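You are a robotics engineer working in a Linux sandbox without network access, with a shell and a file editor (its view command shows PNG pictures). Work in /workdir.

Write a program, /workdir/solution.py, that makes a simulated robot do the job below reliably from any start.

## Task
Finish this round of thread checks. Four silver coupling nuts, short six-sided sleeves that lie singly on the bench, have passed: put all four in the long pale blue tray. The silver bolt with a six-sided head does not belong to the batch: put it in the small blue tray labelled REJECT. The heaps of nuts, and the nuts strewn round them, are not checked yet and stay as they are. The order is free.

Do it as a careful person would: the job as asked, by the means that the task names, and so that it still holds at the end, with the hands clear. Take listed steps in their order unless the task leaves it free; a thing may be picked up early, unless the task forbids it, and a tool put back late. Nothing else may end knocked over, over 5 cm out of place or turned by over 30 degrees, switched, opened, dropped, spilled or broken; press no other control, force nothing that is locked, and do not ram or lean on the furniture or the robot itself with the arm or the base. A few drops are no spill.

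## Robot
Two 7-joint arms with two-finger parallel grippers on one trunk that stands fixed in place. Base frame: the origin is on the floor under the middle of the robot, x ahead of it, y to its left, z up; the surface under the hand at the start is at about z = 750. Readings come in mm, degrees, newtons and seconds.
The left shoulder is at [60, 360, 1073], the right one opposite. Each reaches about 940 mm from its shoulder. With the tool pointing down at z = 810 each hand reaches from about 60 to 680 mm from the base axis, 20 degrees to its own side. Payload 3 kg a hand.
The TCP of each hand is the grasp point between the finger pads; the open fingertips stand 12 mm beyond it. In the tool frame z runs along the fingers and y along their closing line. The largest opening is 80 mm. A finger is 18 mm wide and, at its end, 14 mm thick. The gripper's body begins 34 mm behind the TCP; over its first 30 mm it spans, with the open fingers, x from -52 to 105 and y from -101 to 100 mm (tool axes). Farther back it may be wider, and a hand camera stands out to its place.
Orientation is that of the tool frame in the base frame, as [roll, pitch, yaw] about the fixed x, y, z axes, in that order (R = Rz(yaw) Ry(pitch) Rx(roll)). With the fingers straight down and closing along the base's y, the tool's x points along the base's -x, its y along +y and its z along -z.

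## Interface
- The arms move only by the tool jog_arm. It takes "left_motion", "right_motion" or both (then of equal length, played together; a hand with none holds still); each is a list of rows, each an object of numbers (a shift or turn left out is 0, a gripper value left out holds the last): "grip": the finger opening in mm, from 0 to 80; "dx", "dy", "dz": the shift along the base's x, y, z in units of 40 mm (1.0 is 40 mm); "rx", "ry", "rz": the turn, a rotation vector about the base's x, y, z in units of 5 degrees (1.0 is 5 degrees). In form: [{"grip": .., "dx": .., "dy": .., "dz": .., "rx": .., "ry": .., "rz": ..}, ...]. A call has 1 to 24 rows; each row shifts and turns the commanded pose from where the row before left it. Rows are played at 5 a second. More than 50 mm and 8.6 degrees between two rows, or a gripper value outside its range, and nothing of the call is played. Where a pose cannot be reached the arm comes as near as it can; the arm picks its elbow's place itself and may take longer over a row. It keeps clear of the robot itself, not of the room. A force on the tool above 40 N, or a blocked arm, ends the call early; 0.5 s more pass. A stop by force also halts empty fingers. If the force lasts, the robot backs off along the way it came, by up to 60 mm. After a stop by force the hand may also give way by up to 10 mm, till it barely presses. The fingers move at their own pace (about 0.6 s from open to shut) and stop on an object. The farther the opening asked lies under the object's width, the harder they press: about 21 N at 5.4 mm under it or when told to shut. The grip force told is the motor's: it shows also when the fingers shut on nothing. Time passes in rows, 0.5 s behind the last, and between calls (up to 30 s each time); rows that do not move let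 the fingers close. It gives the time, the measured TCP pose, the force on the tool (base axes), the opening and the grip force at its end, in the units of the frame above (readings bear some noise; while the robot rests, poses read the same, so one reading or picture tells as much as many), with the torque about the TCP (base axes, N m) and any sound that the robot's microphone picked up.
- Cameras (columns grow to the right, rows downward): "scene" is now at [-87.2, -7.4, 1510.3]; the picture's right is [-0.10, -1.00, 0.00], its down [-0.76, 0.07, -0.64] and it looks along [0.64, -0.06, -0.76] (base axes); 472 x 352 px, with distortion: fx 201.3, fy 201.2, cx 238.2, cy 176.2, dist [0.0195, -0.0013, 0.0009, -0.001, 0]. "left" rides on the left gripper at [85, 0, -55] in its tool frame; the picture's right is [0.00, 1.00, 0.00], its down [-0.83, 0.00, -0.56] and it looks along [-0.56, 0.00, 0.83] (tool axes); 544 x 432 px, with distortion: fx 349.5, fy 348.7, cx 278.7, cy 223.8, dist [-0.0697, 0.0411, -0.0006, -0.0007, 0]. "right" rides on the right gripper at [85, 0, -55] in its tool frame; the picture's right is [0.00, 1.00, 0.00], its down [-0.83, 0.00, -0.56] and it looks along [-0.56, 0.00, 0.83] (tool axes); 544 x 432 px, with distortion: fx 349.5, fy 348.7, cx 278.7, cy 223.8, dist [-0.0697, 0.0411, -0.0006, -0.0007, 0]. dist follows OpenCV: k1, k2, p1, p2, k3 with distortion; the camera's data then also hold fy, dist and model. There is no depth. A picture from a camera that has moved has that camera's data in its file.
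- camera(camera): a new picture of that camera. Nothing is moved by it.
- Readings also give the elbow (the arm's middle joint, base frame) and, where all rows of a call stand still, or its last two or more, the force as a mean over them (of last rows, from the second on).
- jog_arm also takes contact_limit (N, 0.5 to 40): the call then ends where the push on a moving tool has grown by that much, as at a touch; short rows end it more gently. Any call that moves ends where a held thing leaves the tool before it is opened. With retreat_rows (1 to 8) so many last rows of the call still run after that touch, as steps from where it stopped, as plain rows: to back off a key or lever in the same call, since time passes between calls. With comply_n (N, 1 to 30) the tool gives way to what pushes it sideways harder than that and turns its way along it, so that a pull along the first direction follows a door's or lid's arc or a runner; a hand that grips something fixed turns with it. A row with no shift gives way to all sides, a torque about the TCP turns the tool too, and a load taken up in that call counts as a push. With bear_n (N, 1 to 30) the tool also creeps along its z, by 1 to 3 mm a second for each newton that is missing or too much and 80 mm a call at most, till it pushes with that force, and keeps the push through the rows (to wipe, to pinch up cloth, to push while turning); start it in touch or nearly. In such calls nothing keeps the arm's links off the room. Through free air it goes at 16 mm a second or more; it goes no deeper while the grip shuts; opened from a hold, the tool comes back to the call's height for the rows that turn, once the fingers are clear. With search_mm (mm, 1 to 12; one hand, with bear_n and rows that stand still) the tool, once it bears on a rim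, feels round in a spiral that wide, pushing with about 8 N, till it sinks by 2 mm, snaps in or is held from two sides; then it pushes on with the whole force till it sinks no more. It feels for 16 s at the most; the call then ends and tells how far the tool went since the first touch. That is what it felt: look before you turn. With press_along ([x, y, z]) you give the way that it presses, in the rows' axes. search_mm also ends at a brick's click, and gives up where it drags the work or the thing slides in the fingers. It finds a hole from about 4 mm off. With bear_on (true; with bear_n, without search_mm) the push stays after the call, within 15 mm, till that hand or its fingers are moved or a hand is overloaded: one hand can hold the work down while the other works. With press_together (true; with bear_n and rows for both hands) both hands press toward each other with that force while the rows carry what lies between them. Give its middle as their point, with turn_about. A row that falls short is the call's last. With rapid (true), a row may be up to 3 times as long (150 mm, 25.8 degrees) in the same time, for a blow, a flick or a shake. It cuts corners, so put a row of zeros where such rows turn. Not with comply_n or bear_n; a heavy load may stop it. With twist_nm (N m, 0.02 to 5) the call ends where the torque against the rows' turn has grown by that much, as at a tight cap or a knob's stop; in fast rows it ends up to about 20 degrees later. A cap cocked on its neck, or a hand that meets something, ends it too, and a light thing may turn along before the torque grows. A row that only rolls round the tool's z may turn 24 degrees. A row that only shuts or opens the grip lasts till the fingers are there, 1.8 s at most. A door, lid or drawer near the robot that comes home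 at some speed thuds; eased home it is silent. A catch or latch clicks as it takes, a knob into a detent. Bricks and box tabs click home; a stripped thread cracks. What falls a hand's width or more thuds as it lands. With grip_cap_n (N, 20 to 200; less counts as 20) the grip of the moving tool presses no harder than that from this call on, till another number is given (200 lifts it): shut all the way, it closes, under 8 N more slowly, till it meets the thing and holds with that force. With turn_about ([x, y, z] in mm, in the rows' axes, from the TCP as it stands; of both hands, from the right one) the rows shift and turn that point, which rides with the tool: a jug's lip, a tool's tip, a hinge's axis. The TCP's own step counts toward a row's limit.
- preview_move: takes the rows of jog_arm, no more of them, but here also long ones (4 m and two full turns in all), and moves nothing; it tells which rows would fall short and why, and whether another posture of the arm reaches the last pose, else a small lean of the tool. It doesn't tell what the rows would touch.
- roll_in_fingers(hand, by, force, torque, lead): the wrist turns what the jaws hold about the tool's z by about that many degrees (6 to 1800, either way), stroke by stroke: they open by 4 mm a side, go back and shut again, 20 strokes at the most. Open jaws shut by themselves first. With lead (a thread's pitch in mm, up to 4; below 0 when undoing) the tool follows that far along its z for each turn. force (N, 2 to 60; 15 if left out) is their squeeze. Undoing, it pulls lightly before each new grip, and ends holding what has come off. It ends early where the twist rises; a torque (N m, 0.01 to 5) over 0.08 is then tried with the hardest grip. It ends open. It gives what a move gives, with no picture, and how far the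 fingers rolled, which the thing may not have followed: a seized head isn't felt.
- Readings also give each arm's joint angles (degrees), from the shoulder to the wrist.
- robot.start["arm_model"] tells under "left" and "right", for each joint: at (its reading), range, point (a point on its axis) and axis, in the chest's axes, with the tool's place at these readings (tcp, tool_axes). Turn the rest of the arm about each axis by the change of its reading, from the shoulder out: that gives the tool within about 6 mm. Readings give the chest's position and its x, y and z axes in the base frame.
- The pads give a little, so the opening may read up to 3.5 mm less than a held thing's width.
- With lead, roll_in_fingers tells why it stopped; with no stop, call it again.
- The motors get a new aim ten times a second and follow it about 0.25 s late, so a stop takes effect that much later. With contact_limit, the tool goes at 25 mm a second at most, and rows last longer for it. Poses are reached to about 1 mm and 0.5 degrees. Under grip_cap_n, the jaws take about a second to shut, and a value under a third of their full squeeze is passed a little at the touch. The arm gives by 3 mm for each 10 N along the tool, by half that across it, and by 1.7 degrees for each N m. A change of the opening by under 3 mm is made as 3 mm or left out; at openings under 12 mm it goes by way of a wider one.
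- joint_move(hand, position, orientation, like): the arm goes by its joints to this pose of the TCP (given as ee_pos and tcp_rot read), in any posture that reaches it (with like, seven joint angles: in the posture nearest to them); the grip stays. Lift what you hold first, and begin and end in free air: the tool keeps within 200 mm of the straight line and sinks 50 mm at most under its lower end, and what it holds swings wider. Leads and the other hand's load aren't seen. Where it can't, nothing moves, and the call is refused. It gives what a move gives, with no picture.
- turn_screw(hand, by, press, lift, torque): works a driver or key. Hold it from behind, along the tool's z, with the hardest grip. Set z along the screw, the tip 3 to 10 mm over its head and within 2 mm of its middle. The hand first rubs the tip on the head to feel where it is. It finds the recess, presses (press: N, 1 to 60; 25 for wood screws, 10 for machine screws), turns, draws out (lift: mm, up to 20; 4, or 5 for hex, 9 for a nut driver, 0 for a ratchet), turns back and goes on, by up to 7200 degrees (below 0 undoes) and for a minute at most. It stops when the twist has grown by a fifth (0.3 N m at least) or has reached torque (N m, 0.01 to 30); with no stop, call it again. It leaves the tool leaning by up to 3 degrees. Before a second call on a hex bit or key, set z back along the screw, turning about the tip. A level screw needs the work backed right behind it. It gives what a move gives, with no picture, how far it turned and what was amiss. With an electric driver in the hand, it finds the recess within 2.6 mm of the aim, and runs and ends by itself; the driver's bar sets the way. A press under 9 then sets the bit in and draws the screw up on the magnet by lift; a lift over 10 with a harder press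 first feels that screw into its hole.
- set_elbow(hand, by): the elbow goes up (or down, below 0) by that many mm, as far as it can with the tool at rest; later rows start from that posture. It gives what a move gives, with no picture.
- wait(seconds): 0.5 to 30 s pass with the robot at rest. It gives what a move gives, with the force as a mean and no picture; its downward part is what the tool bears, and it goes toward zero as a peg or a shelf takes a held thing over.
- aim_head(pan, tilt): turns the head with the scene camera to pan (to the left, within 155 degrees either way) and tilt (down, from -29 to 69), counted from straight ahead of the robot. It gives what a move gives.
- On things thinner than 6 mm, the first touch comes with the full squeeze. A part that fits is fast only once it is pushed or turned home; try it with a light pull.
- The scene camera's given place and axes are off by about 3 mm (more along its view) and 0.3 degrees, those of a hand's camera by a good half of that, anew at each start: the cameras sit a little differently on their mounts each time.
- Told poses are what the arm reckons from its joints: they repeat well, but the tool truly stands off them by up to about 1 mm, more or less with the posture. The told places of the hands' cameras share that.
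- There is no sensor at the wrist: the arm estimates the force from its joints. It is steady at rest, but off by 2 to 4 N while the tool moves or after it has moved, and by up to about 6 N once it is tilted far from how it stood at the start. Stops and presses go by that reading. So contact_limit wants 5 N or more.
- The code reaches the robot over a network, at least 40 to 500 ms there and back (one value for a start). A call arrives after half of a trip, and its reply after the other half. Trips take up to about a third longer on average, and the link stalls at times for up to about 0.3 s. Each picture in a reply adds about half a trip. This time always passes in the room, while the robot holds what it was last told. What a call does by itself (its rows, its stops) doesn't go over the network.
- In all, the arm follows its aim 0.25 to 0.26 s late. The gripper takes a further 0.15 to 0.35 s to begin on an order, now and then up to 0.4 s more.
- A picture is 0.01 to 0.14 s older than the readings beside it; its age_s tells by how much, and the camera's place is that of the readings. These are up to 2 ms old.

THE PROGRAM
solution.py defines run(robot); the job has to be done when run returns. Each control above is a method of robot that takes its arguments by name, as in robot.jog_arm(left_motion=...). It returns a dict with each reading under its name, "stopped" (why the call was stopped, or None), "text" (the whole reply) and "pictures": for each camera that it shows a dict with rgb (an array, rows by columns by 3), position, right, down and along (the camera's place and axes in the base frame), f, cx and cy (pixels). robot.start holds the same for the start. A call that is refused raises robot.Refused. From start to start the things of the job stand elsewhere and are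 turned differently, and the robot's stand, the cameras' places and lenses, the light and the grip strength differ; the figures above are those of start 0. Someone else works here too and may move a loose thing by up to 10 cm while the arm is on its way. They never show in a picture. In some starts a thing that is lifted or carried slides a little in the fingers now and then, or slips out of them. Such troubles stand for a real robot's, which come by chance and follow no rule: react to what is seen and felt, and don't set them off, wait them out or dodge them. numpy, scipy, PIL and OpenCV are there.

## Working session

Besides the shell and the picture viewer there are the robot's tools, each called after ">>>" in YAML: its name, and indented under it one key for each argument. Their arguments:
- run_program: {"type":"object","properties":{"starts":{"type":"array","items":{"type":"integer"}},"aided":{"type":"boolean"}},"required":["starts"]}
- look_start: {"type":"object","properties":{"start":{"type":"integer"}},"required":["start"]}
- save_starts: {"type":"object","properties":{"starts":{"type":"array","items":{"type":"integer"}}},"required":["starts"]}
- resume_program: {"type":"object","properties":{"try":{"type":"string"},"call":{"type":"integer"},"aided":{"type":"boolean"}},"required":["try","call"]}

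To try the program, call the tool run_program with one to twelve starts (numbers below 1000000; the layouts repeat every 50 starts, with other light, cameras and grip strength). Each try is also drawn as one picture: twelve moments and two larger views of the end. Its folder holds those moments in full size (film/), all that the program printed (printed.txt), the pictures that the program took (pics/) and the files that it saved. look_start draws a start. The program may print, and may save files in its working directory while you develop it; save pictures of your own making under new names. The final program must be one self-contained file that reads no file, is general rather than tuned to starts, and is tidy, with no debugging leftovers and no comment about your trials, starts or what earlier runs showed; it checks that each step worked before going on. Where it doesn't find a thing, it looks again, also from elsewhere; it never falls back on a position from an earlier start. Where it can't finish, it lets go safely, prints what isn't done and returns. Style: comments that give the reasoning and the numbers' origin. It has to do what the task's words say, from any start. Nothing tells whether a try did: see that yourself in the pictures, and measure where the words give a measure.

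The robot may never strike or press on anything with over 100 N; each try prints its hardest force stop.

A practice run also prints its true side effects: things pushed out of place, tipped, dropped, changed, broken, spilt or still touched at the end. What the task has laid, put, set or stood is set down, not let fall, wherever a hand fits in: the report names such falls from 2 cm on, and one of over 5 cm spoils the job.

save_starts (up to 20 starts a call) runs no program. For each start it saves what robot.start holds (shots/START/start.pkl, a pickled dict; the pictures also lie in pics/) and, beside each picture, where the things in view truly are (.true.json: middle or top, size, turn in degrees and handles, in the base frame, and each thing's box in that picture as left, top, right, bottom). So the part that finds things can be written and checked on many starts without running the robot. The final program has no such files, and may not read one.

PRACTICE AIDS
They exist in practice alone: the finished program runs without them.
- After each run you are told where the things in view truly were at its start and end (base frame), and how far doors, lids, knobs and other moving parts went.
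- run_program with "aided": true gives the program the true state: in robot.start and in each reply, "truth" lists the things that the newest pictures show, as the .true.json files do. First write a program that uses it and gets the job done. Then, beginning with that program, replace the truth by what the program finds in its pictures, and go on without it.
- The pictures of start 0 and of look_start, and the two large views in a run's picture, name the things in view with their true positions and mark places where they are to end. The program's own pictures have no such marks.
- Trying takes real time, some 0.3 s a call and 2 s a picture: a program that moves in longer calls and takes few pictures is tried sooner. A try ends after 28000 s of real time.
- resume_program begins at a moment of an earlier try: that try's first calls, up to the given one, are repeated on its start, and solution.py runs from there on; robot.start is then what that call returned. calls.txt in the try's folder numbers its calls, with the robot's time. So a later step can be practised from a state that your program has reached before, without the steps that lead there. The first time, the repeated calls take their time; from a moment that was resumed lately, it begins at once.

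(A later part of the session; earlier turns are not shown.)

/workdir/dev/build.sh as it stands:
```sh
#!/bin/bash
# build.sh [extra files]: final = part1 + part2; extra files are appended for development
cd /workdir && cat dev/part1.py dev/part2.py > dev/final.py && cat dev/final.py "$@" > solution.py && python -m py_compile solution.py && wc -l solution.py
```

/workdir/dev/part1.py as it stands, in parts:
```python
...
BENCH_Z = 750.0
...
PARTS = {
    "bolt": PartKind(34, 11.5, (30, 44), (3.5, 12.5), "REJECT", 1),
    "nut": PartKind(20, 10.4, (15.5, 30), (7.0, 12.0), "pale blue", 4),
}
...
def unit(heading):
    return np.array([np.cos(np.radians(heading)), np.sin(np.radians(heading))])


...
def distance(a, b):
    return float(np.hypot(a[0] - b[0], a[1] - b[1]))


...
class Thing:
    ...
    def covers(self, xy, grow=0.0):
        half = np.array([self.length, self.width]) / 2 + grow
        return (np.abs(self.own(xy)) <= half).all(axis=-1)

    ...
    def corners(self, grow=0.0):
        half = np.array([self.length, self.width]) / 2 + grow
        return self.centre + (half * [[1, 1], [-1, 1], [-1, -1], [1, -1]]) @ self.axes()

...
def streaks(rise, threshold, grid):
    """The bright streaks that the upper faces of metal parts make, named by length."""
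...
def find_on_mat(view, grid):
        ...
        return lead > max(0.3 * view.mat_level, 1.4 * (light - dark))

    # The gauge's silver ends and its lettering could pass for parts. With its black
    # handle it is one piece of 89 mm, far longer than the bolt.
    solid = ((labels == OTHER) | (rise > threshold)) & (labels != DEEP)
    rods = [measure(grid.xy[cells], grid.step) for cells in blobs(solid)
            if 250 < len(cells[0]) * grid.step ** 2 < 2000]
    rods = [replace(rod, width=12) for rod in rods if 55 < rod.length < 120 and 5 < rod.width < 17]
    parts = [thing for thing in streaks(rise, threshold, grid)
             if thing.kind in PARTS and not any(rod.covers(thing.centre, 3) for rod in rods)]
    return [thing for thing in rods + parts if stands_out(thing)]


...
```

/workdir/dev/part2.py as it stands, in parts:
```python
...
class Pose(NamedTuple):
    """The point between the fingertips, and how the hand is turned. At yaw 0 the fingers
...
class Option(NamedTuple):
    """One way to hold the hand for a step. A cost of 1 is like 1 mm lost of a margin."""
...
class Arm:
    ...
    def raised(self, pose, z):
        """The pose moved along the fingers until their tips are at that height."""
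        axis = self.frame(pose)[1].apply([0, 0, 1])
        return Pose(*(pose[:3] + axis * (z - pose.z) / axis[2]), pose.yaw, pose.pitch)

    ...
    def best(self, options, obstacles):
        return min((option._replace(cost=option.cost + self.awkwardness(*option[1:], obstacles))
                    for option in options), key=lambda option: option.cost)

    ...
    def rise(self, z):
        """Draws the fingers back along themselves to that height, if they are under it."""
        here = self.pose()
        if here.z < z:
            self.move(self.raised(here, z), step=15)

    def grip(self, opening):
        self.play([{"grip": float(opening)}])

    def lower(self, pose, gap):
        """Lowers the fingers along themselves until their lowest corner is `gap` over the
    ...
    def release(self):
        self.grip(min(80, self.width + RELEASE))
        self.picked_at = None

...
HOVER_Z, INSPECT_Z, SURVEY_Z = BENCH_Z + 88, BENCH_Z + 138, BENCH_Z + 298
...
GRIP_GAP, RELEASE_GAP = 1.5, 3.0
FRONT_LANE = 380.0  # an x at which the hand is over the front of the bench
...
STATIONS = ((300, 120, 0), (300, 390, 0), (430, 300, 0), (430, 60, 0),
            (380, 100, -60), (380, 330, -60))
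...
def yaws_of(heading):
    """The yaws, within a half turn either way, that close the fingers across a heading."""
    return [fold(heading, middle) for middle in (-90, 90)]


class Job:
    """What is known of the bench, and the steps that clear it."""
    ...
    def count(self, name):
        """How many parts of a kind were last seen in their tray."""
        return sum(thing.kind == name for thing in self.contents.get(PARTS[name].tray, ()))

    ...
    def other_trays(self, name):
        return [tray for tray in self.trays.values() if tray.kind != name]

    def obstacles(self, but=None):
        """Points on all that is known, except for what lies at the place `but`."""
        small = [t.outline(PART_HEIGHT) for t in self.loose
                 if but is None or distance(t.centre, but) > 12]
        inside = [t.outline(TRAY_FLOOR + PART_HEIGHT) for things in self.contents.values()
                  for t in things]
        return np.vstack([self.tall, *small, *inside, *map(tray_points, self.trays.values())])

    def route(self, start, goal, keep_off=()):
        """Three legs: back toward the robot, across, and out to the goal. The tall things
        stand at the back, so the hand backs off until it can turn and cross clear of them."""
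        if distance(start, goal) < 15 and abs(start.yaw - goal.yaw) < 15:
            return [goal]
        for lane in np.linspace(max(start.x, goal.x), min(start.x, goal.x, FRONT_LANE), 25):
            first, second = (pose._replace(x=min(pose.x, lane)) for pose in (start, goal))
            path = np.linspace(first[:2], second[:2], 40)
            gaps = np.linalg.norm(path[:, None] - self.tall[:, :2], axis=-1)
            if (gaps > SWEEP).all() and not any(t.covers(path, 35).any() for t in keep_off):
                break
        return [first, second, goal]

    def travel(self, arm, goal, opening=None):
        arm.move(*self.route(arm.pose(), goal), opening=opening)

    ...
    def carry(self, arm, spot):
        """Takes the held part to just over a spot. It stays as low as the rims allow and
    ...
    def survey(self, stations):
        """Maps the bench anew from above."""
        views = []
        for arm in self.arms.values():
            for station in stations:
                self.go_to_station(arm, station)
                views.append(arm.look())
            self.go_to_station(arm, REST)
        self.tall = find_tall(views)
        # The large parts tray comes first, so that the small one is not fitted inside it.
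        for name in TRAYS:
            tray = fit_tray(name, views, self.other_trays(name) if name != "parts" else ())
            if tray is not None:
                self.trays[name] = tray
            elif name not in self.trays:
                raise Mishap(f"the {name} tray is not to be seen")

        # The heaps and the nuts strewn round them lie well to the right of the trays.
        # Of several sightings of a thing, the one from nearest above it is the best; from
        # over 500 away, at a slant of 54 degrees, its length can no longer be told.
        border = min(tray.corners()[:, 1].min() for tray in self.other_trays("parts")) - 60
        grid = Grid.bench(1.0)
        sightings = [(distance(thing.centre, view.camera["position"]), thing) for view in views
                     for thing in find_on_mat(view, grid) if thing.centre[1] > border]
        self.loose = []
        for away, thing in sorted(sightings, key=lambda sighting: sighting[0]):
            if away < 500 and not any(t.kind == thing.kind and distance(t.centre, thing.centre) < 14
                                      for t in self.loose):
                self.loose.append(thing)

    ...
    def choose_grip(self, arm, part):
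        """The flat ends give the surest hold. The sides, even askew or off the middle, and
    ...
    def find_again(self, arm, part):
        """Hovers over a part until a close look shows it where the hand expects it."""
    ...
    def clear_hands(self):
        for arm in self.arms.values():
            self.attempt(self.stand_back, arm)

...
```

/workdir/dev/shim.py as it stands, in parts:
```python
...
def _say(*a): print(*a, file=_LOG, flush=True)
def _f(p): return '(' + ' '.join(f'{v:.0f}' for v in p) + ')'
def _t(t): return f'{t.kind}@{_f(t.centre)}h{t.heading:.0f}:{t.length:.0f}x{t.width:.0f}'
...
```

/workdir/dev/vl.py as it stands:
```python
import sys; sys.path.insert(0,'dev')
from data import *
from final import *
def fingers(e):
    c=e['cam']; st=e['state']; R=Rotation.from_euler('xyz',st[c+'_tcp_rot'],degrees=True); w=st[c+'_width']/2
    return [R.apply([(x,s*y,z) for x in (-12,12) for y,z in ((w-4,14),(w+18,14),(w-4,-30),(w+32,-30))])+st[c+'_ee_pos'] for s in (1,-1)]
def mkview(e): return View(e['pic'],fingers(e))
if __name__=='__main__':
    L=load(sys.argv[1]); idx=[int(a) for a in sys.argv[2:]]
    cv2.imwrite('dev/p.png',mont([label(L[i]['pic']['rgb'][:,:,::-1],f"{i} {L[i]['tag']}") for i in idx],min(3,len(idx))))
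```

View /workdir/dev/p.png

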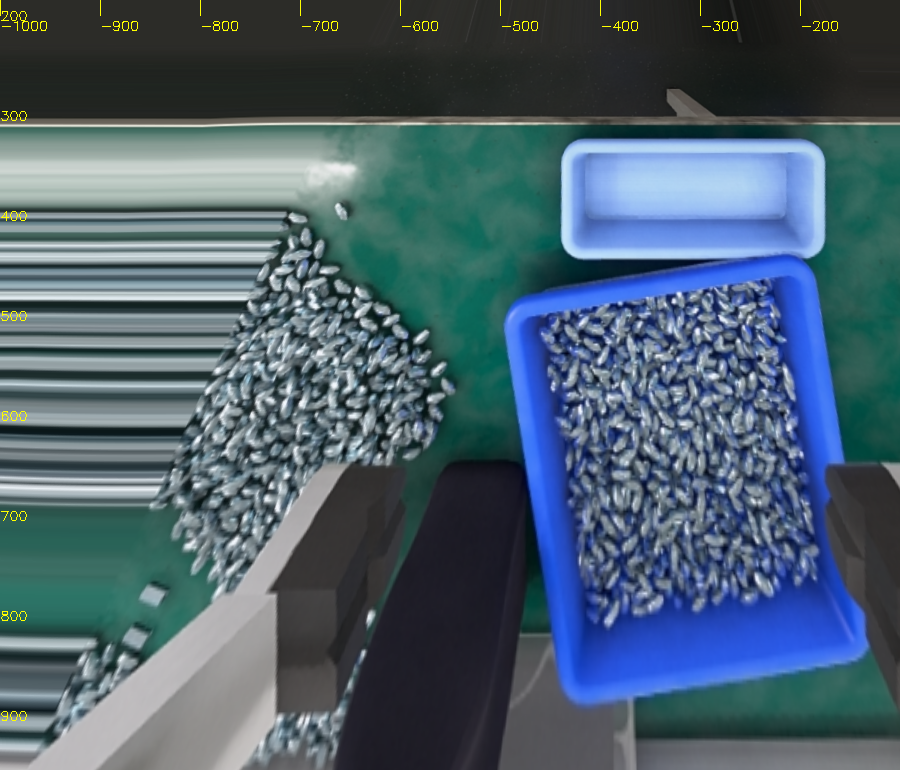

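```bash
cd /workdir; python - <<'EOF'
import re
p=open('dev/part2.py').read()
p=p.replace("""        # The heaps and the nuts strewn round them lie well to the right of the trays.
""","""        # The heaps and the nuts strewn round them lie to the right of the parts tray.
""")
p=p.replace("""border = min(tray.corners()[:, 1].min() for tray in self.other_trays("parts")) - 60""","""border = self.trays["parts"].corners()[:, 1].min()""")
p=p.replace("""min(start.x, goal.x, FRONT_LANE), 25):""","""min(start.x, goal.x, FRONT_LANE) - 20, 40):""")
open('dev/part2.py','w').write(p)
p=open('dev/part1.py').read()
p=p.replace("""    parts = [thing for thing in streaks(rise, threshold, grid)
             if thing.kind in PARTS and not any(rod.covers(thing.centre, 3) for rod in rods)]
""","""    # Against the mat even the bolt shows over 4 wide; a crease in a bag is narrower.
    parts = [thing for thing in streaks(rise, threshold, grid) if thing.kind in PARTS
             and thing.width > 4 and not any(rod.covers(thing.centre, 3) for rod in rods)]
""")
open('dev/part1.py','w').write(p)
EOF
dev/build.sh dev/shim.py
```

```text
887 solution.py
```

>>> run_program:
  starts: [2,3,4,5,6,10,11,13,14,15,16,17]

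```text
start 2: the program ran to its end; ended at 202 s after 122 calls; force stops 0; side effects: none; picture: runs/009_start2/film.png
truly, at the start (base frame, mm): pale blue tray middle [312.0, -315.0, 770.0], turned -90.0 degrees; coupling nut middle [450.0, 120.0, 754.0], turned 10.0 degrees; reject tray middle [540.0, 465.0, 772.0], turned -165.0 degrees; wide clear plastic bag middle [700.0, 30.0, 835.0]; wide black foam block middle [700.0, 30.0, 819.0], turned -82.0 degrees; thread gauge middle [368.0, 400.0, 754.0], turned -90.0 degrees; shallow parts tray middle [555.0, -322.0, 775.0], turned 9.0 degrees; narrow clear plastic bag middle [817.0, -470.0, 868.0]
truly, at the end (base frame, mm): coupling nut middle [301.0, -290.0, 758.0], turned -180.0 degrees; pale blue tray middle [312.0, -315.0, 770.0], turned -90.0 degrees; coupling nut middle [325.0, -291.0, 758.0], turned -179.0 degrees; coupling nut middle [295.0, -341.0, 758.0], turned -3.0 degrees; coupling nut middle [310.0, -379.0, 758.0], turned 0.0 degrees; 30 mm hex bolt middle [538.0, 464.0, 757.0], turned 15.0 degrees; reject tray middle [540.0, 465.0, 772.0], turned -165.0 degrees; thread gauge middle [368.0, 400.0, 754.0], turned -90.0 degrees; shallow parts tray middle [555.0, -322.0, 775.0], turned 9.0 degrees; black fabric pouch middle [653.0, -518.0, 838.0]
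Done: 1 of 1 bolt(s) seen in the REJECT tray.
Done: 4 of 4 nut(s) seen in the pale blue tray.

start 3: the program ran to its end; ended at 219 s after 123 calls; force stops 0; side effects: none; picture: runs/009_start3/film.png
truly, at the start (base frame, mm): coupling nut middle [520.0, 0.0, 754.0], turned -90.0 degrees; pale blue tray middle [362.0, -315.0, 770.0], turned -90.0 degrees; coupling nut middle [500.0, 120.0, 754.0], turned 10.0 degrees; reject tray middle [690.0, 355.0, 772.0], turned -81.0 degrees; thread gauge middle [419.0, 400.0, 754.0], turned -90.0 degrees; shallow parts tray middle [605.0, -322.0, 775.0], turned 9.0 degrees; wide clear plastic bag middle [750.0, 30.0, 835.0]; wide black foam block middle [750.0, 30.0, 819.0], turned -82.0 degrees; black fabric pouch middle [703.0, -518.0, 838.0]
truly, at the end (base frame, mm): coupling nut middle [375.0, -342.0, 758.0], turned 177.0 degrees; pale blue tray middle [362.0, -315.0, 770.0], turned -90.0 degrees; coupling nut middle [373.0, -290.0, 758.0], turned -179.0 degrees; coupling nut middle [348.0, -342.0, 758.0], turned -1.0 degrees; coupling nut middle [349.0, -290.0, 758.0], turned 2.0 degrees; 30 mm hex bolt middle [681.0, 367.0, 757.0], turned 40.0 degrees; reject tray middle [690.0, 355.0, 772.0], turned -81.0 degrees; thread gauge middle [419.0, 400.0, 754.0], turned -90.0 degrees; shallow parts tray middle [605.0, -322.0, 775.0], turned 9.0 degrees; black fabric pouch middle [703.0, -518.0, 838.0]
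Done: 1 of 1 bolt(s) seen in the REJECT tray.
Done: 4 of 4 nut(s) seen in the pale blue tray.

start 4: the program ran to its end; ended at 224 s after 122 calls; force stops 0; side effects: none; picture: runs/009_start4/film.png
truly, at the start (base frame, mm): coupling nut middle [570.0, 50.0, 754.0], turned -90.0 degrees; pale blue tray middle [412.0, -265.0, 770.0], turned -90.0 degrees; coupling nut middle [450.0, 110.0, 754.0], turned -50.0 degrees; coupling nut middle [550.0, 170.0, 754.0], turned 10.0 degrees; coupling nut middle [430.0, 0.0, 754.0], turned 50.0 degrees; 30 mm hex bolt middle [413.0, 229.0, 754.0], turned -90.0 degrees; reject tray middle [618.0, 384.0, 772.0], turned 146.0 degrees; thread gauge middle [469.0, 450.0, 754.0], turned -90.0 degrees; shallow parts tray middle [655.0, -272.0, 775.0], turned 9.0 degrees; wide clear plastic bag middle [800.0, 80.0, 835.0]
truly, at the end (base frame, mm): coupling nut middle [426.0, -241.0, 758.0], turned 178.0 degrees; pale blue tray middle [412.0, -265.0, 770.0], turned -90.0 degrees; coupling nut middle [398.0, -241.0, 758.0], turned -174.0 degrees; coupling nut middle [400.0, -293.0, 758.0], turned 0.0 degrees; coupling nut middle [426.0, -293.0, 758.0], turned 1.0 degrees; 30 mm hex bolt middle [614.0, 383.0, 757.0], turned -33.0 degrees; reject tray middle [618.0, 384.0, 772.0], turned 146.0 degrees; thread gauge middle [469.0, 450.0, 754.0], turned -90.0 degrees
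Done: 1 of 1 bolt(s) seen in the REJECT tray.
Done: 4 of 4 nut(s) seen in the pale blue tray.

start 5: the program ran to its end; ended at 206 s after 122 calls; force stops 0; side effects: none; picture: runs/009_start5/film.png
truly, at the start (base frame, mm): coupling nut middle [520.0, 0.0, 754.0], turned -90.0 degrees; pale blue tray middle [362.0, -315.0, 770.0], turned -90.0 degrees; reject tray middle [617.0, 469.0, 772.0], turned -11.0 degrees; shallow parts tray middle [605.0, -322.0, 775.0], turned 9.0 degrees; thread gauge middle [419.0, 400.0, 754.0], turned -90.0 degrees; wide clear plastic bag middle [750.0, 30.0, 835.0]; wide black foam block middle [750.0, 30.0, 819.0], turned -82.0 degrees; black fabric pouch middle [703.0, -518.0, 838.0]
truly, at the end (base frame, mm): coupling nut middle [350.0, -288.0, 758.0], turned 180.0 degrees; pale blue tray middle [362.0, -315.0, 770.0], turned -90.0 degrees; coupling nut middle [375.0, -288.0, 758.0], turned -180.0 degrees; coupling nut middle [343.0, -340.0, 758.0], turned 0.0 degrees; coupling nut middle [376.0, -339.0, 758.0], turned 1.0 degrees; 30 mm hex bolt middle [617.0, 468.0, 757.0], turned -11.0 degrees; reject tray middle [617.0, 469.0, 772.0], turned -11.0 degrees; thread gauge middle [419.0, 400.0, 754.0], turned -90.0 degrees; shallow parts tray middle [605.0, -322.0, 775.0], turned 9.0 degrees; black fabric pouch middle [703.0, -518.0, 838.0]
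Done: 1 of 1 bolt(s) seen in the REJECT tray.
Done: 4 of 4 nut(s) seen in the pale blue tray.

start 6: the program ran to its end; ended at 228 s after 122 calls; force stops 0; side effects: none; picture: runs/009_start6/film.png
truly, at the start (base frame, mm): coupling nut middle [570.0, 0.0, 754.0], turned -90.0 degrees; pale blue tray middle [412.0, -315.0, 770.0], turned -90.0 degrees; coupling nut middle [450.0, 60.0, 754.0], turned -50.0 degrees; coupling nut middle [550.0, 120.0, 754.0], turned 10.0 degrees; coupling nut middle [430.0, -50.0, 754.0], turned 50.0 degrees; 30 mm hex bolt middle [413.0, 179.0, 754.0], turned -90.0 degrees; reject tray middle [578.0, 269.0, 772.0], turned 120.0 degrees; shallow parts tray middle [655.0, -322.0, 775.0], turned 9.0 degrees; thread gauge middle [469.0, 400.0, 754.0], turned -90.0 degrees; wide clear plastic bag middle [800.0, 30.0, 835.0]; wide black foam block middle [800.0, 30.0, 819.0], turned -82.0 degrees
truly, at the end (base frame, mm): coupling nut middle [422.0, -341.0, 758.0], turned -180.0 degrees; pale blue tray middle [412.0, -315.0, 770.0], turned -90.0 degrees; coupling nut middle [422.0, -289.0, 758.0], turned -178.0 degrees; coupling nut middle [397.0, -342.0, 758.0], turned 0.0 degrees; coupling nut middle [397.0, -290.0, 758.0], turned 1.0 degrees; 30 mm hex bolt middle [580.0, 272.0, 757.0], turned -60.0 degrees; reject tray middle [578.0, 269.0, 772.0], turned 120.0 degrees; thread gauge middle [469.0, 400.0, 754.0], turned -90.0 degrees
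Done: 1 of 1 bolt(s) seen in the REJECT tray.
Done: 4 of 4 nut(s) seen in the pale blue tray.

start 10: the program ran to its end; ended at 219 s after 122 calls; force stops 0; side effects: none; picture: runs/009_start10/film.png
truly, at the start (base frame, mm): coupling nut middle [520.0, 0.0, 754.0], turned -90.0 degrees; pale blue tray middle [362.0, -315.0, 770.0], turned -90.0 degrees; coupling nut middle [500.0, 120.0, 754.0], turned 10.0 degrees; reject tray middle [683.0, 347.0, 772.0], turned 62.0 degrees; wide clear plastic bag middle [750.0, 30.0, 835.0]; wide black foam block middle [750.0, 30.0, 819.0], turned -82.0 degrees; shallow parts tray middle [605.0, -322.0, 775.0], turned 9.0 degrees; thread gauge middle [418.0, 400.0, 754.0], turned -90.0 degrees
truly, at the end (base frame, mm): coupling nut middle [373.0, -287.0, 758.0], turned -180.0 degrees; pale blue tray middle [362.0, -315.0, 770.0], turned -90.0 degrees; coupling nut middle [347.0, -287.0, 758.0], turned -180.0 degrees; coupling nut middle [347.0, -340.0, 758.0], turned 0.0 degrees; coupling nut middle [374.0, -339.0, 758.0], turned 1.0 degrees; 30 mm hex bolt middle [683.0, 346.0, 757.0], turned 30.0 degrees; reject tray middle [683.0, 347.0, 772.0], turned 62.0 degrees; thread gauge middle [418.0, 400.0, 754.0], turned -90.0 degrees; shallow parts tray middle [605.0, -322.0, 775.0], turned 9.0 degrees; black fabric pouch middle [703.0, -518.0, 838.0]
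Done: 1 of 1 bolt(s) seen in the REJECT tray.
Done: 4 of 4 nut(s) seen in the pale blue tray.

start 11: the program ran to its end; ended at 224 s after 122 calls; force stops 0; side effects: none; picture: runs/009_start11/film.png
truly, at the start (base frame, mm): coupling nut middle [520.0, 0.0, 754.0], turned -90.0 degrees; pale blue tray middle [362.0, -315.0, 770.0], turned -90.0 degrees; coupling nut middle [400.0, 60.0, 754.0], turned -50.0 degrees; coupling nut middle [500.0, 120.0, 754.0], turned 10.0 degrees; 30 mm hex bolt middle [363.0, 179.0, 754.0], turned -90.0 degrees; reject tray middle [675.0, 335.0, 772.0], turned -179.0 degrees; wide clear plastic bag middle [750.0, 30.0, 835.0]; wide black foam block middle [750.0, 30.0, 819.0], turned -82.0 degrees; thread gauge middle [419.0, 400.0, 754.0], turned -90.0 degrees; shallow parts tray middle [605.0, -322.0, 775.0], turned 9.0 degrees
truly, at the end (base frame, mm): coupling nut middle [375.0, -290.0, 758.0], turned 178.0 degrees; pale blue tray middle [362.0, -315.0, 770.0], turned -90.0 degrees; coupling nut middle [348.0, -290.0, 758.0], turned -175.0 degrees; coupling nut middle [342.0, -342.0, 758.0], turned -3.0 degrees; coupling nut middle [376.0, -340.0, 758.0], turned 1.0 degrees; 30 mm hex bolt middle [672.0, 332.0, 757.0], turned 1.0 degrees; reject tray middle [675.0, 335.0, 772.0], turned -179.0 degrees; thread gauge middle [419.0, 400.0, 754.0], turned -90.0 degrees; shallow parts tray middle [605.0, -322.0, 775.0], turned 9.0 degrees; black fabric pouch middle [703.0, -518.0, 838.0]
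Done: 1 of 1 bolt(s) seen in the REJECT tray.
Done: 4 of 4 nut(s) seen in the pale blue tray.

start 13: the program ran to its end; ended at 241 s after 123 calls; force stops 0; side effects: none; picture: runs/009_start13/film.png
truly, at the start (base frame, mm): coupling nut middle [520.0, 50.0, 754.0], turned -90.0 degrees; pale blue tray middle [362.0, -265.0, 770.0], turned -90.0 degrees; coupling nut middle [500.0, 170.0, 754.0], turned 10.0 degrees; reject tray middle [532.0, 280.0, 772.0], turned -106.0 degrees; shallow parts tray middle [605.0, -272.0, 775.0], turned 9.0 degrees; thread gauge middle [419.0, 450.0, 754.0], turned -90.0 degrees; wide clear plastic bag middle [750.0, 80.0, 835.0]; wide black foam block middle [750.0, 80.0, 819.0], turned -82.0 degrees; narrow clear plastic bag middle [867.0, -420.0, 868.0]; black fabric pouch middle [703.0, -468.0, 838.0]; narrow black foam block middle [867.0, -425.0, 849.0], turned -90.0 degrees
truly, at the end (base frame, mm): coupling nut middle [346.0, -238.0, 758.0], turned 178.0 degrees; pale blue tray middle [362.0, -265.0, 770.0], turned -90.0 degrees; coupling nut middle [372.0, -238.0, 758.0], turned -179.0 degrees; coupling nut middle [349.0, -290.0, 758.0], turned 0.0 degrees; coupling nut middle [374.0, -290.0, 758.0], turned 0.0 degrees; 30 mm hex bolt middle [531.0, 280.0, 757.0], turned -76.0 degrees; reject tray middle [532.0, 280.0, 772.0], turned -106.0 degrees; thread gauge middle [419.0, 450.0, 754.0], turned -90.0 degrees; black fabric pouch middle [703.0, -468.0, 838.0]
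Done: 1 of 1 bolt(s) seen in the REJECT tray.
Done: 4 of 4 nut(s) seen in the pale blue tray.

start 14: the program ran to its end; ended at 230 s after 122 calls; force stops 0; side effects: none; picture: runs/009_start14/film.png
truly, at the start (base frame, mm): coupling nut middle [520.0, -50.0, 754.0], turned -90.0 degrees; pale blue tray middle [362.0, -365.0, 770.0], turned -90.0 degrees; coupling nut middle [500.0, 70.0, 754.0], turned 10.0 degrees; reject tray middle [723.0, 260.0, 772.0], turned -79.0 degrees; thread gauge middle [419.0, 350.0, 754.0], turned -90.0 degrees; shallow parts tray middle [605.0, -372.0, 775.0], turned 9.0 degrees; wide clear plastic bag middle [750.0, -20.0, 835.0]; wide black foam block middle [750.0, -20.0, 819.0], turned -82.0 degrees
truly, at the end (base frame, mm): coupling nut middle [373.0, -338.0, 758.0], turned 180.0 degrees; pale blue tray middle [362.0, -365.0, 770.0], turned -90.0 degrees; coupling nut middle [348.0, -338.0, 758.0], turned -179.0 degrees; coupling nut middle [342.0, -390.0, 758.0], turned 0.0 degrees; coupling nut middle [374.0, -390.0, 758.0], turned 0.0 degrees; 30 mm hex bolt middle [723.0, 259.0, 757.0], turned -78.0 degrees; reject tray middle [723.0, 260.0, 772.0], turned -79.0 degrees; thread gauge middle [419.0, 350.0, 754.0], turned -90.0 degrees; shallow parts tray middle [605.0, -372.0, 775.0], turned 9.0 degrees
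Done: 1 of 1 bolt(s) seen in the REJECT tray.
Done: 4 of 4 nut(s) seen in the pale blue tray.

start 15: the program ran to its end; ended at 211 s after 122 calls; force stops 0; side effects: none; picture: runs/009_start15/film.png
truly, at the start (base frame, mm): coupling nut middle [520.0, 50.0, 754.0], turned -90.0 degrees; pale blue tray middle [362.0, -265.0, 770.0], turned -90.0 degrees; coupling nut middle [500.0, 170.0, 754.0], turned 10.0 degrees; reject tray middle [673.0, 453.0, 772.0], turned 128.0 degrees; shallow parts tray middle [605.0, -272.0, 775.0], turned 9.0 degrees; thread gauge middle [419.0, 450.0, 754.0], turned -90.0 degrees; wide clear plastic bag middle [750.0, 80.0, 835.0]; wide black foam block middle [750.0, 80.0, 819.0], turned -82.0 degrees; black fabric pouch middle [703.0, -468.0, 838.0]
truly, at the end (base frame, mm): coupling nut middle [375.0, -292.0, 758.0], turned 178.0 degrees; pale blue tray middle [362.0, -265.0, 770.0], turned -90.0 degrees; coupling nut middle [376.0, -240.0, 758.0], turned -178.0 degrees; coupling nut middle [348.0, -290.0, 758.0], turned -2.0 degrees; coupling nut middle [350.0, -239.0, 758.0], turned 0.0 degrees; 30 mm hex bolt middle [671.0, 454.0, 757.0], turned -51.0 degrees; reject tray middle [673.0, 453.0, 772.0], turned 128.0 degrees; thread gauge middle [419.0, 450.0, 754.0], turned -90.0 degrees; black fabric pouch middle [703.0, -468.0, 838.0]
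Done: 1 of 1 bolt(s) seen in the REJECT tray.
Done: 4 of 4 nut(s) seen in the pale blue tray.

start 16: the program ran to its end; ended at 242 s after 122 calls; force stops 0; side effects: none; picture: runs/009_start16/film.png
truly, at the start (base frame, mm): coupling nut middle [570.0, 50.0, 754.0], turned -90.0 degrees; pale blue tray middle [412.0, -265.0, 770.0], turned -90.0 degrees; coupling nut middle [450.0, 110.0, 754.0], turned -50.0 degrees; coupling nut middle [550.0, 170.0, 754.0], turned 10.0 degrees; coupling nut middle [430.0, 0.0, 754.0], turned 50.0 degrees; 30 mm hex bolt middle [413.0, 229.0, 754.0], turned -90.0 degrees; reject tray middle [669.0, 488.0, 772.0], turned 70.0 degrees; thread gauge middle [468.0, 450.0, 754.0], turned -90.0 degrees; shallow parts tray middle [655.0, -272.0, 775.0], turned 9.0 degrees
truly, at the end (base frame, mm): coupling nut middle [425.0, -238.0, 758.0], turned 179.0 degrees; pale blue tray middle [412.0, -265.0, 770.0], turned -90.0 degrees; coupling nut middle [398.0, -238.0, 758.0], turned -178.0 degrees; coupling nut middle [398.0, -290.0, 758.0], turned 0.0 degrees; coupling nut middle [425.0, -289.0, 758.0], turned 0.0 degrees; 30 mm hex bolt middle [667.0, 488.0, 757.0], turned 40.0 degrees; reject tray middle [669.0, 488.0, 772.0], turned 70.0 degrees; thread gauge middle [468.0, 450.0, 754.0], turned -90.0 degrees
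Done: 1 of 1 bolt(s) seen in the REJECT tray.
Done: 4 of 4 nut(s) seen in the pale blue tray.

start 17: the program ran to its end; ended at 209 s after 122 calls; force stops 0; side effects: none; picture: runs/009_start17/film.png
truly, at the start (base frame, mm): coupling nut middle [570.0, -50.0, 754.0], turned -90.0 degrees; pale blue tray middle [412.0, -365.0, 770.0], turned -90.0 degrees; coupling nut middle [450.0, 10.0, 754.0], turned -50.0 degrees; coupling nut middle [550.0, 70.0, 754.0], turned 10.0 degrees; reject tray middle [697.0, 359.0, 772.0], turned 34.0 degrees; shallow parts tray middle [655.0, -372.0, 775.0], turned 9.0 degrees; wide clear plastic bag middle [800.0, -20.0, 835.0]; wide black foam block middle [800.0, -20.0, 819.0], turned -82.0 degrees; thread gauge middle [469.0, 350.0, 754.0], turned -90.0 degrees; black fabric pouch middle [753.0, -568.0, 838.0]; narrow clear plastic bag middle [917.0, -521.0, 868.0]; narrow black foam block middle [917.0, -525.0, 849.0], turned -90.0 degrees
truly, at the end (base frame, mm): coupling nut middle [423.0, -390.0, 758.0], turned 179.0 degrees; pale blue tray middle [412.0, -365.0, 770.0], turned -90.0 degrees; coupling nut middle [421.0, -338.0, 758.0], turned -179.0 degrees; coupling nut middle [397.0, -389.0, 758.0], turned 0.0 degrees; coupling nut middle [398.0, -339.0, 758.0], turned 1.0 degrees; 30 mm hex bolt middle [695.0, 359.0, 757.0], turned 6.0 degrees; reject tray middle [697.0, 359.0, 772.0], turned 34.0 degrees; thread gauge middle [469.0, 350.0, 754.0], turned -90.0 degrees
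Done: 1 of 1 bolt(s) seen in the REJECT tray.
Done: 4 of 4 nut(s) seen in the pale blue tray.
```

```bash
cd /workdir; cat > dev/sumlog.py <<'EOF'
import sys,re,glob,numpy as np
for r in sorted(sum((glob.glob(a) for a in sys.argv[1:]),[])):
    T=open(r+'/dbg.txt').read()
    fa=[(np.hypot(float(a)-float(c),float(b)-float(d)),float(cost)) for a,b,c,d,cost in re.findall(r'find_again \w+@\((\S+) (\S+)\)\S+ -> \w+@\((\S+) (\S+)\)\S+ (\S+)',T)]
    print(r[5:], 'shift/cost',' '.join(f'{a:.0f}/{b:.0f}' for a,b in fa),'| grip',' '.join(re.findall(r'grip 0 -> (\S+)',T)),'| h',' '.join(re.findall(r'height (\S+)',T)),'| stops',T.count('STOP'),'!!',T.count('!!'),'looks',T.count('look '), re.findall(r'cpu (\d+)',T))
EOF
python dev/sumlog.py 'runs/009_*'; grep -v "^move\|look" runs/009_start2/dbg.txt | cut -c1-200; grep -B1 -A22 "^survey" runs/009_start3/dbg.txt | head -26 | cut -c1-200
```

```text
009_start10 shift/cost 4/2 4/1 1/1 3/2 5/3 | grip 33.0 19.7 19.7 19.7 19.7 | h 1.6 3.3 1.7 2.6 2.4 3.3 2.4 3.2 2.3 3.3 | stops 0 !! 0 looks 27 ['15']
009_start11 shift/cost 3/2 2/1 2/1 0/2 2/3 | grip 32.8 19.5 19.5 19.5 19.5 | h 1.5 2.4 1.6 3.5 1.7 3.1 1.1 2.6 2.2 3.2 | stops 0 !! 0 looks 27 ['16']
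009_start13 shift/cost 1/3 1/1 2/1 1/2 1/3 | grip 32.9 19.8 19.8 19.8 19.8 | h 0.6 3.4 1.8 2.7 1.3 3.2 1.7 2.9 2.3 3.0 | stops 1 !! 0 looks 27 ['16']
009_start14 shift/cost 0/2 1/1 2/1 1/2 2/3 | grip 33.1 19.8 19.8 19.8 19.8 | h 1.7 2.6 1.7 3.2 0.9 2.4 2.0 2.9 2.3 3.1 | stops 0 !! 0 looks 27 ['15']
009_start15 shift/cost 2/3 1/1 0/1 2/2 3/3 | grip 32.9 19.6 19.6 19.6 19.6 | h 1.9 2.8 1.5 2.3 1.9 3.5 1.7 3.5 1.5 3.1 | stops 0 !! 0 looks 27 ['15']
009_start16 shift/cost 5/3 4/1 1/1 3/2 2/3 | grip 33.0 19.7 19.7 19.7 19.7 | h 1.8 3.0 0.9 2.5 2.1 3.3 1.5 2.6 1.1 3.4 | stops 0 !! 0 looks 27 ['16']
009_start17 shift/cost 1/2 2/1 3/1 2/2 1/3 | grip 33.1 19.7 19.7 19.7 19.7 | h 1.6 2.6 1.5 3.0 0.8 2.8 0.8 3.0 2.2 3.2 | stops 0 !! 0 looks 27 ['14']
009_start2 shift/cost 1/2 2/1 1/1 3/2 1/3 | grip 32.8 19.6 19.6 19.7 19.6 | h 1.6 2.8 0.6 2.5 1.5 3.4 1.1 3.4 1.4 3.8 | stops 0 !! 0 looks 27 ['15']
009_start3 shift/cost 1/2 4/1 2/1 1/2 0/3 | grip 33.1 19.8 19.8 19.8 19.8 | h 1.0 6.0 1.0 3.3 1.0 3.0 2.0 2.6 1.1 3.5 | stops 1 !! 0 looks 27 ['16']
009_start4 shift/cost 5/3 7/1 1/1 6/2 3/3 | grip 33.0 19.8 19.8 19.8 19.8 | h 1.3 3.3 1.4 3.2 2.1 2.6 1.1 3.2 1.3 3.8 | stops 0 !! 0 looks 27 ['15']
009_start5 shift/cost 2/2 2/1 4/1 5/2 2/3 | grip 32.9 19.6 19.6 19.6 19.6 | h 1.6 3.7 1.6 3.5 2.3 3.0 2.4 2.8 1.3 3.8 | stops 0 !! 0 looks 27 ['16']
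009_start6 shift/cost 2/2 4/0 1/1 4/2 2/3 | grip 32.8 19.6 19.6 19.6 19.6 | h 1.0 3.0 1.6 3.4 1.0 2.9 1.5 3.4 1.4 3.2 | stops 0 !! 0 looks 27 ['17']
survey parts@(548 -324)h10:359x279 pale blue@(308 -316)h90:241x108 REJECT@(536 464)h106:146x126 bolt@(313 180)h3:36x5 nut@(329 -52)h-41:21x7 nut@(350 60)h43:21x7 other@(368 401)h-0:92x12 nut@(449 120)
   fit REJECT@(538 464)h106:146x126
inspect REJECT@(538 464)h106:146x126
find_again bolt@(313 180)h3:36x5 -> bolt@(314 179)h-0:35x6 2.3 (314 179 750 -90 0)
lower (314 179 750 -90 0) height 1.6 w50.0 F(-0 0 1)
grip 0 -> 32.8
   fit REJECT@(538 464)h106:146x126
lower (538 464 754 16 0) height 2.8 w32.8 F(0 -1 1)
grip 42 -> 41.8
   fit REJECT@(538 464)h106:146x126
inspect REJECT@(538 464)h106:146x126 bolt@(537 464)h-77:35x4
   fit pale blue@(310 -316)h90:241x108
inspect pale blue@(310 -316)h90:241x108
find_again nut@(449 120)h-79:21x10 -> nut@(449 118)h-79:21x8 0.7 (449 118 750 11 0)
lower (449 118 750 11 0) height 0.6 w35.6 F(-2 0 0)
grip 0 -> 19.6
   fit pale blue@(310 -314)h90:241x108
lower (298 -342 754 0 0) height 2.5 w19.6 F(-1 -0 -1)
grip 29 -> 28.6
   fit pale blue@(310 -316)h90:241x108
inspect pale blue@(310 -316)h90:241x108 nut@(294 -343)h87:19x4
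find_again nut@(329 -52)h-41:21x7 -> nut@(329 -53)h-42:21x10 0.6 (329 -53 750 48 0)
lower (329 -53 750 48 0) height 1.5 w36.3 F(1 0 0)
grip 0 -> 19.6
   fit pale blue@(310 -316)h90:241x108
lower (310 -380 754 0 0) height 3.4 w19.6 F(-0 0 -1)
grip 29 -> 28.6
   fit pale blue@(310 -316)h90:241x108
inspect pale blue@(310 -316)h90:241x108 nut@(294 -344)h89:20x4 nut@(309 -382)h-88:20x5
find_again nut@(470 -0)h-3:21x6 -> nut@(470 -3)h3:21x8 2.3 (470 -3 750 93 0)
lower (470 -3 750 93 0) height 1.1 w35.9 F(0 -1 1)
grip 0 -> 19.7
   fit pale blue@(308 -318)h90:241x108
lower (298 -290 754 0 0) height 3.4 w19.6 F(-1 -0 -0)
grip 29 -> 28.6
   fit pale blue@(310 -316)h90:241x108
inspect pale blue@(310 -316)h90:241x108 nut@(294 -344)h87:20x4 nut@(300 -292)h89:20x4 nut@(309 -382)h-90:20x5
find_again nut@(350 60)h43:21x7 -> nut@(350 59)h38:21x7 3.2 (350 59 750 128 0)
lower (350 59 750 128 0) height 1.4 w35.5 F(-1 -0 0)
grip 0 -> 19.6
   fit pale blue@(310 -318)h90:241x108
lower (324 -290 754 0 0) height 3.8 w19.6 F(-1 2 0)
grip 29 -> 28.6
   fit pale blue@(310 -316)h90:241x108
inspect pale blue@(310 -316)h90:241x108 nut@(294 -343)h88:19x4 nut@(300 -291)h-90:20x4 nut@(309 -382)h-89:20x5 nut@(324 -292)h-90:20x5
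survey parts@(548 -324)h10:359x279 pale blue@(308 -316)h90:241x108 REJECT@(536 464)h106:146x126 other@(368 401)h-0:92x12 tall 1266
   fit REJECT@(538 464)h106:146x126
inspect REJECT@(538 464)h106:146x126 bolt@(537 463)h-78:35x4
   fit pale blue@(310 -316)h90:241x108
inspect pale blue@(310 -316)h90:241x108 nut@(294 -343)h88:20x4 nut@(300 -292)h90:20x4 nut@(309 -382)h-90:21x5 nut@(324 -292)h-90:20x5
cpu 15.729812582
move 19.6 right (300 -390 1048 0 -0) (320 -480 1048 -0 0) (320 -480 1048 -0 0) at (320 -481 1048 0 -0) w79.9 q(-6 -51 -17 162 -14 69 -12) lean 0
survey parts@(604 -324)h8:359x279 pale blue@(360 -316)h90:241x108 REJECT@(680 352)h10:146x126 bolt@(363 179)h2:37x5 nut@(381 -52)h-40:22x9 nut@(399 60)h43:22x8 other@(417 400)h-0:93x12 nut@(497 119)h-
move 23.1 left (320 480 1048 0 0) at (321 480 1048 0 -0) w79.9 q(-11 -50 -13 162 -11 68 -15) lean 0
move 24.1 right (320 -480 1048 -0 0) at (321 -479 1048 0 -0) w79.9 q(-6 -52 -17 162 -14 69 -12) lean 0
move 27.2 left (321 480 1048 0 -0) (680 352 888 10 0) (680 352 888 10 0) at (679 351 889 10 0) w79.9 q(3 24 -2 112 1 44 10) lean 0
   look 4 inspect
   fit REJECT@(688 352)h8:146x126
inspect REJECT@(688 352)h8:146x126
move 31.6 left (679 351 889 10 0) (363 179 838 -88 0) (363 179 838 -88 0) at (363 179 837 -88 -0) w50.0 q(13 -4 19 165 3 18 -59) lean 0
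   look 5 find_again
find_again bolt@(363 179)h2:37x5 -> bolt@(362 179)h-1:34x6 2.5 (362 179 750 -91 0)
move 33.0 left (362 179 838 -91 0) at (362 179 838 -91 0) w50.0 q(14 -4 18 165 5 19 -64) lean 0
move 34.0 left (362 179 810 -91 0) at (362 179 810 -91 -0) w50.0 q(12 3 18 164 -4 13 -58) lean 0
lower (362 179 750 -91 0) height 1.0 w50.0 F(0 0 3)
grip 0 -> 33.1
move 42.4 left (362 179 804 -91 0) at (362 179 804 -91 0) w33.1 q(11 4 18 164 -7 12 -55) lean 0
move 45.5 left (362 179 804 -91 0) (688 352 804 -82 0) (688 352 804 -82 0) at (687 352 804 -82 -0) w33.1 q(-7 35 8 109 -8 36 -76) lean 0
   look 6 place
   fit REJECT@(690 354)h8:146x126
play STOP stopped in row 5 (left hand): the force on the tool changed by as much as was asked; the commanded pose now lies on the row's line
move 51.3 left (688 353 762 -82 -0) at (688 353 762 -82 -0) w33.1 q(-6 40 7 108 -9 33 -76) lean 0
lower (688 352 754 -82 0) height 6.0 w33.1 F(1 2 2)
grip 42 -> 42.1
move 54.9 left (688 353 838 -82 -0) at (688 353 838 -82 -0) w42.1 q(-8 31 8 110 -7 39 -76) lean 0
--
move 198.2 right (300 -389 1049 0 -0) (320 -480 1048 -0 0) (320 -480 1048 -0 0) at (320 -481 1047 -0 -0) w79.9 q(19 -62 -38 160 -34 78 7) lean 0
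```

```bash
cd /workdir; grep -B3 -A5 STOP runs/009_start13/dbg.txt | cut -c1-200;  grep -A8 "^grip 42" runs/009_start3/dbg.txt | cut -c1-200; python dev/vl.py runs/009_start3 4 6 7; sed -n 18,30p runs/009_start3/calls.txt | cut -c1-260
```

```text
find_again bolt@(363 230)h4:36x6 -> bolt@(363 231)h-0:36x6 2.6 (363 231 750 -90 0)
move 36.8 left (363 231 838 -90 0) at (364 231 837 -90 -0) w49.9 q(20 -6 3 168 0 18 -67) lean 0
move 37.8 left (363 231 810 -90 0) at (363 231 810 -90 0) w49.9 q(20 0 3 168 1 12 -68) lean 0
play STOP stopped in row 8 (left hand): the force on the tool changed by as much as was asked; the commanded pose now lies on the row's line
move 44.7 left (364 231 753 -90 -0) at (364 232 753 -91 -0) w49.9 q(24 15 -1 165 -2 -0 -66) lean 0
lower (363 231 750 -90 0) height 0.6 w49.9 F(1 -2 2)
grip 0 -> 32.9
move 48.2 left (364 232 804 -91 -0) at (363 231 804 -91 -0) w32.9 q(23 2 0 168 -1 11 -67) lean 0
move 50.5 left (364 232 804 -91 -0) (526 282 804 -76 0) (530 282 804 -76 0) at (531 283 803 -76 0) w32.9 q(14 17 -4 141 4 22 -70) lean 0
grip 42 -> 42.1
move 54.9 left (688 353 838 -82 -0) at (688 353 838 -82 -0) w42.1 q(-8 31 8 110 -7 39 -76) lean 0
move 56.5 left (688 352 888 -82 0) at (687 351 888 -82 0) w79.9 q(-8 26 10 110 -6 45 -78) lean 0
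   look 7 inspect
   fit REJECT@(688 354)h8:146x126
inspect REJECT@(688 354)h8:146x126 bolt@(680 365)h38:34x4
move 60.6 left (687 351 888 -82 0) (320 480 1048 0 0) (320 480 1048 0 0) at (321 480 1048 0 0) w79.9 q(-25 -50 0 163 0 67 -25) lean 0
move 61.5 right (320 -480 1048 -0 0) at (320 -481 1048 0 -0) w79.9 q(-6 -52 -18 162 -15 69 -12) lean 0
move 63.8 right (320 -481 1048 0 -0) (360 -316 888 0 0) (360 -316 888 0 0) at (359 -316 888 0 0) w79.9 q(12 -22 -4 171 -2 35 10) lean 4
18 31.8 s camera
19 33.0 s jog_arm
20 34.0 s jog_arm
21 36.7 s jog_arm
22 39.0 s jog_arm
23 40.9 s jog_arm
24 42.4 s jog_arm
25 45.5 s jog_arm
26 45.7 s camera
27 48.6 s jog_arm
28 50.4 s jog_arm
29 51.3 s jog_arm
30 53.0 s jog_arm
```

View /workdir/dev/p.png

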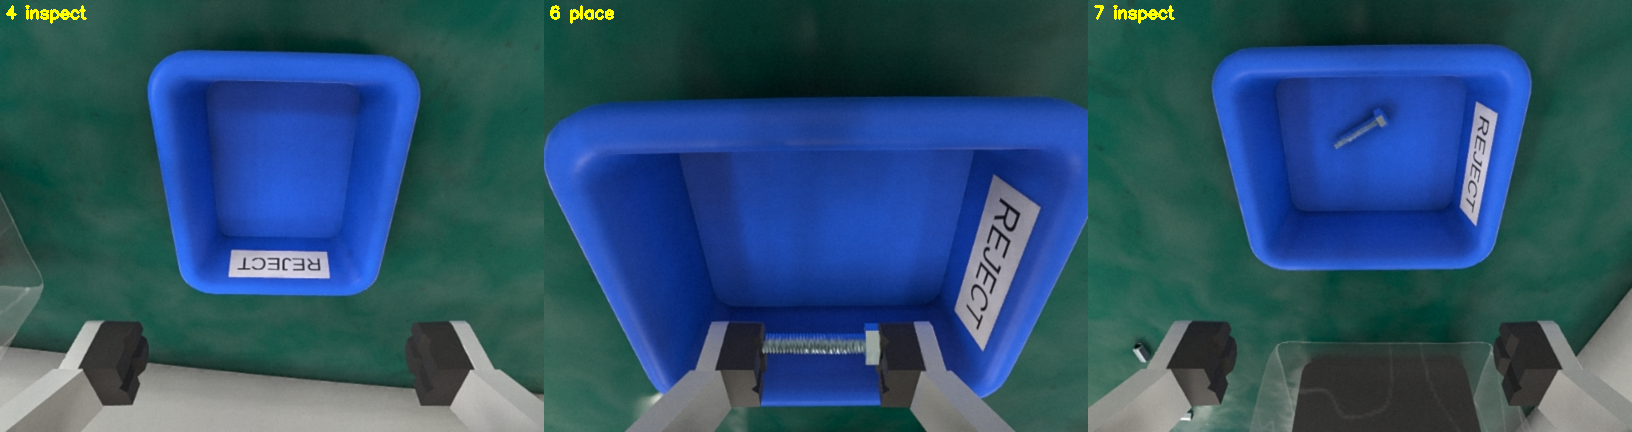

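```bash
cd /workdir; cat > dev/moved.py <<'EOF'
import sys,re,glob,numpy as np
BASE=np.array([(380,-50),(520,0),(400,60),(500,120),(363,179),(419,400)])
for r in sorted(sum((glob.glob(a) for a in sys.argv[1:]),[])):
    T=open(r+'/dbg.txt').read()
    s=re.search(r'^survey .*',T,re.M)[0]
    m=re.search(r'parts@\((\S+) (\S+)\)',s); off=np.round((np.array([float(m[1]),float(m[2])])-(605,-322))/50)*50
    P=np.array([(float(a),float(b)) for a,b in re.findall(r'(?:nut|bolt|other)@\((\S+) (\S+)\)',s)])-off
    d=np.linalg.norm(P[:,None]-BASE,axis=-1)
    print(r[5:],off,len(P),'max dev %.0f %.0f'%(d.min(0).max(),d.min(1).max()),'surveys',T.count('\nsurvey'))
EOF
python dev/moved.py 'runs/007_*' 'runs/009_*'
```

```text
007_start0 [ -0. -50.] 6 max dev 7 7 surveys 2
007_start1 [-50.  50.] 6 max dev 1 1 surveys 2
007_start12 [50.  0.] 7 max dev 4 126 surveys 2
007_start20 [-50.  50.] 6 max dev 2 2 surveys 2
007_start23 [50. 50.] 6 max dev 2 2 surveys 2
007_start7 [50.  0.] 6 max dev 5 5 surveys 13
007_start8 [-50. -50.] 6 max dev 4 4 surveys 2
007_start9 [-0.  0.] 6 max dev 6 6 surveys 2
009_start10 [-0.  0.] 6 max dev 4 4 surveys 2
009_start11 [-0.  0.] 6 max dev 3 3 surveys 2
009_start13 [-0. 50.] 6 max dev 2 2 surveys 2
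009_start14 [ -0. -50.] 6 max dev 2 2 surveys 2
009_start15 [-0. 50.] 6 max dev 3 3 surveys 2
009_start16 [50. 50.] 6 max dev 4 4 surveys 2
009_start17 [ 50. -50.] 6 max dev 2 2 surveys 2
009_start2 [-50.  -0.] 6 max dev 2 2 surveys 2
009_start3 [-0. -0.] 6 max dev 3 3 surveys 2
009_start4 [50. 50.] 6 max dev 7 7 surveys 2
009_start5 [-0.  0.] 6 max dev 3 3 surveys 2
009_start6 [50.  0.] 6 max dev 3 3 surveys 2
```

```bash
cd /workdir; cat > dev/stress2.py <<'EOF'


# ---- stress: the robot first lays the parts in awkward places, then the program starts afresh
_SETS = [
 [(600,120,0),(612,10,90),(585,65,45),(600,-70,20),(440,250,70)],      # by the bag
 [(372,-176,0),(335,-178,90),(500,-168,10),(560,-160,100),(419,378,0)],  # by the trays, the gauge
 [(450,0,0),(450,17,0),(450,90,90),(450,120,90),(322,150,90)],         # by each other, the edge
 [(322,-60,0),(325,10,90),(420,-170,45),(470,60,30),(480,45,30)],       # edge, corner, nut by bolt
]
_run1 = run
def run(robot):
    job = Job(robot); job.clear_hands(); job.survey(STATIONS[:2])
    off = np.round((job.trays['parts'].centre - (605, -322)) / 50) * 50
    which = {(617,469):0,(690,355):1,(683,347):2,(675,335):3,(540,465):0,(618,384):1,(723,260):2,(673,453):3}
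    key = min(which, key=lambda k: distance(k, job.trays['REJECT'].centre))
    targets = _SETS[which[key]]
    parts = sorted([t for t in job.loose if t.kind == 'nut'], key=lambda t: -t.centre[0]) + [t for t in job.loose if t.kind == 'bolt']
    for part, (x, y, h) in zip(parts, targets):
        arm = job.arms['left' if part.kind == 'bolt' else 'right']
        goal = replace(part, centre=off + (x, y), heading=h)
        try:
            job.loose = [t for t in job.loose if distance(t.centre, part.centre) > 8] + [part]
            part = job.find_again(arm, part)
            job.loose.remove(part)
            cost, spot, opening = job.choose_grip(arm, goal)
            _say('SETUP', _t(goal), f'cost {cost:.1f}', _f(spot), opening)
            shift = (np.array(spot[:2]) - goal.centre) @ unit(h)
            o = [Option(0, Pose(*(part.centre + s * shift * unit(part.heading)), BENCH_Z, yaw, 0), opening)
                 for yaw in yaws_of(part.heading + spot.yaw - h) for s in [np.sign(np.cos(np.radians(yaw - (part.heading + spot.yaw - h))))]]
            pose = arm.best(o, job.obstacles()).pose
            job.travel(arm, arm.raised(pose, HOVER_Z), opening); arm.lower(pose, GRIP_GAP); arm.grip(0); arm.picked_at = pose
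            job.carry(arm, spot); arm.lower(spot, 2); arm.release(); arm.rise(HOVER_Z)
            job.loose.append(goal)
        except Mishap as m: _say('SETUP failed', m); job.clear_hands()
        if part.kind == 'bolt' or part is parts[3] or (x, y, h) == targets[3]: job.clear_hands()
    robot.start = robot.wait(seconds=0.5)
    _say('SETUP done')
    _run1(robot)
EOF
dev/build.sh dev/shim.py dev/stress2.py
```

```text
925 solution.py
```

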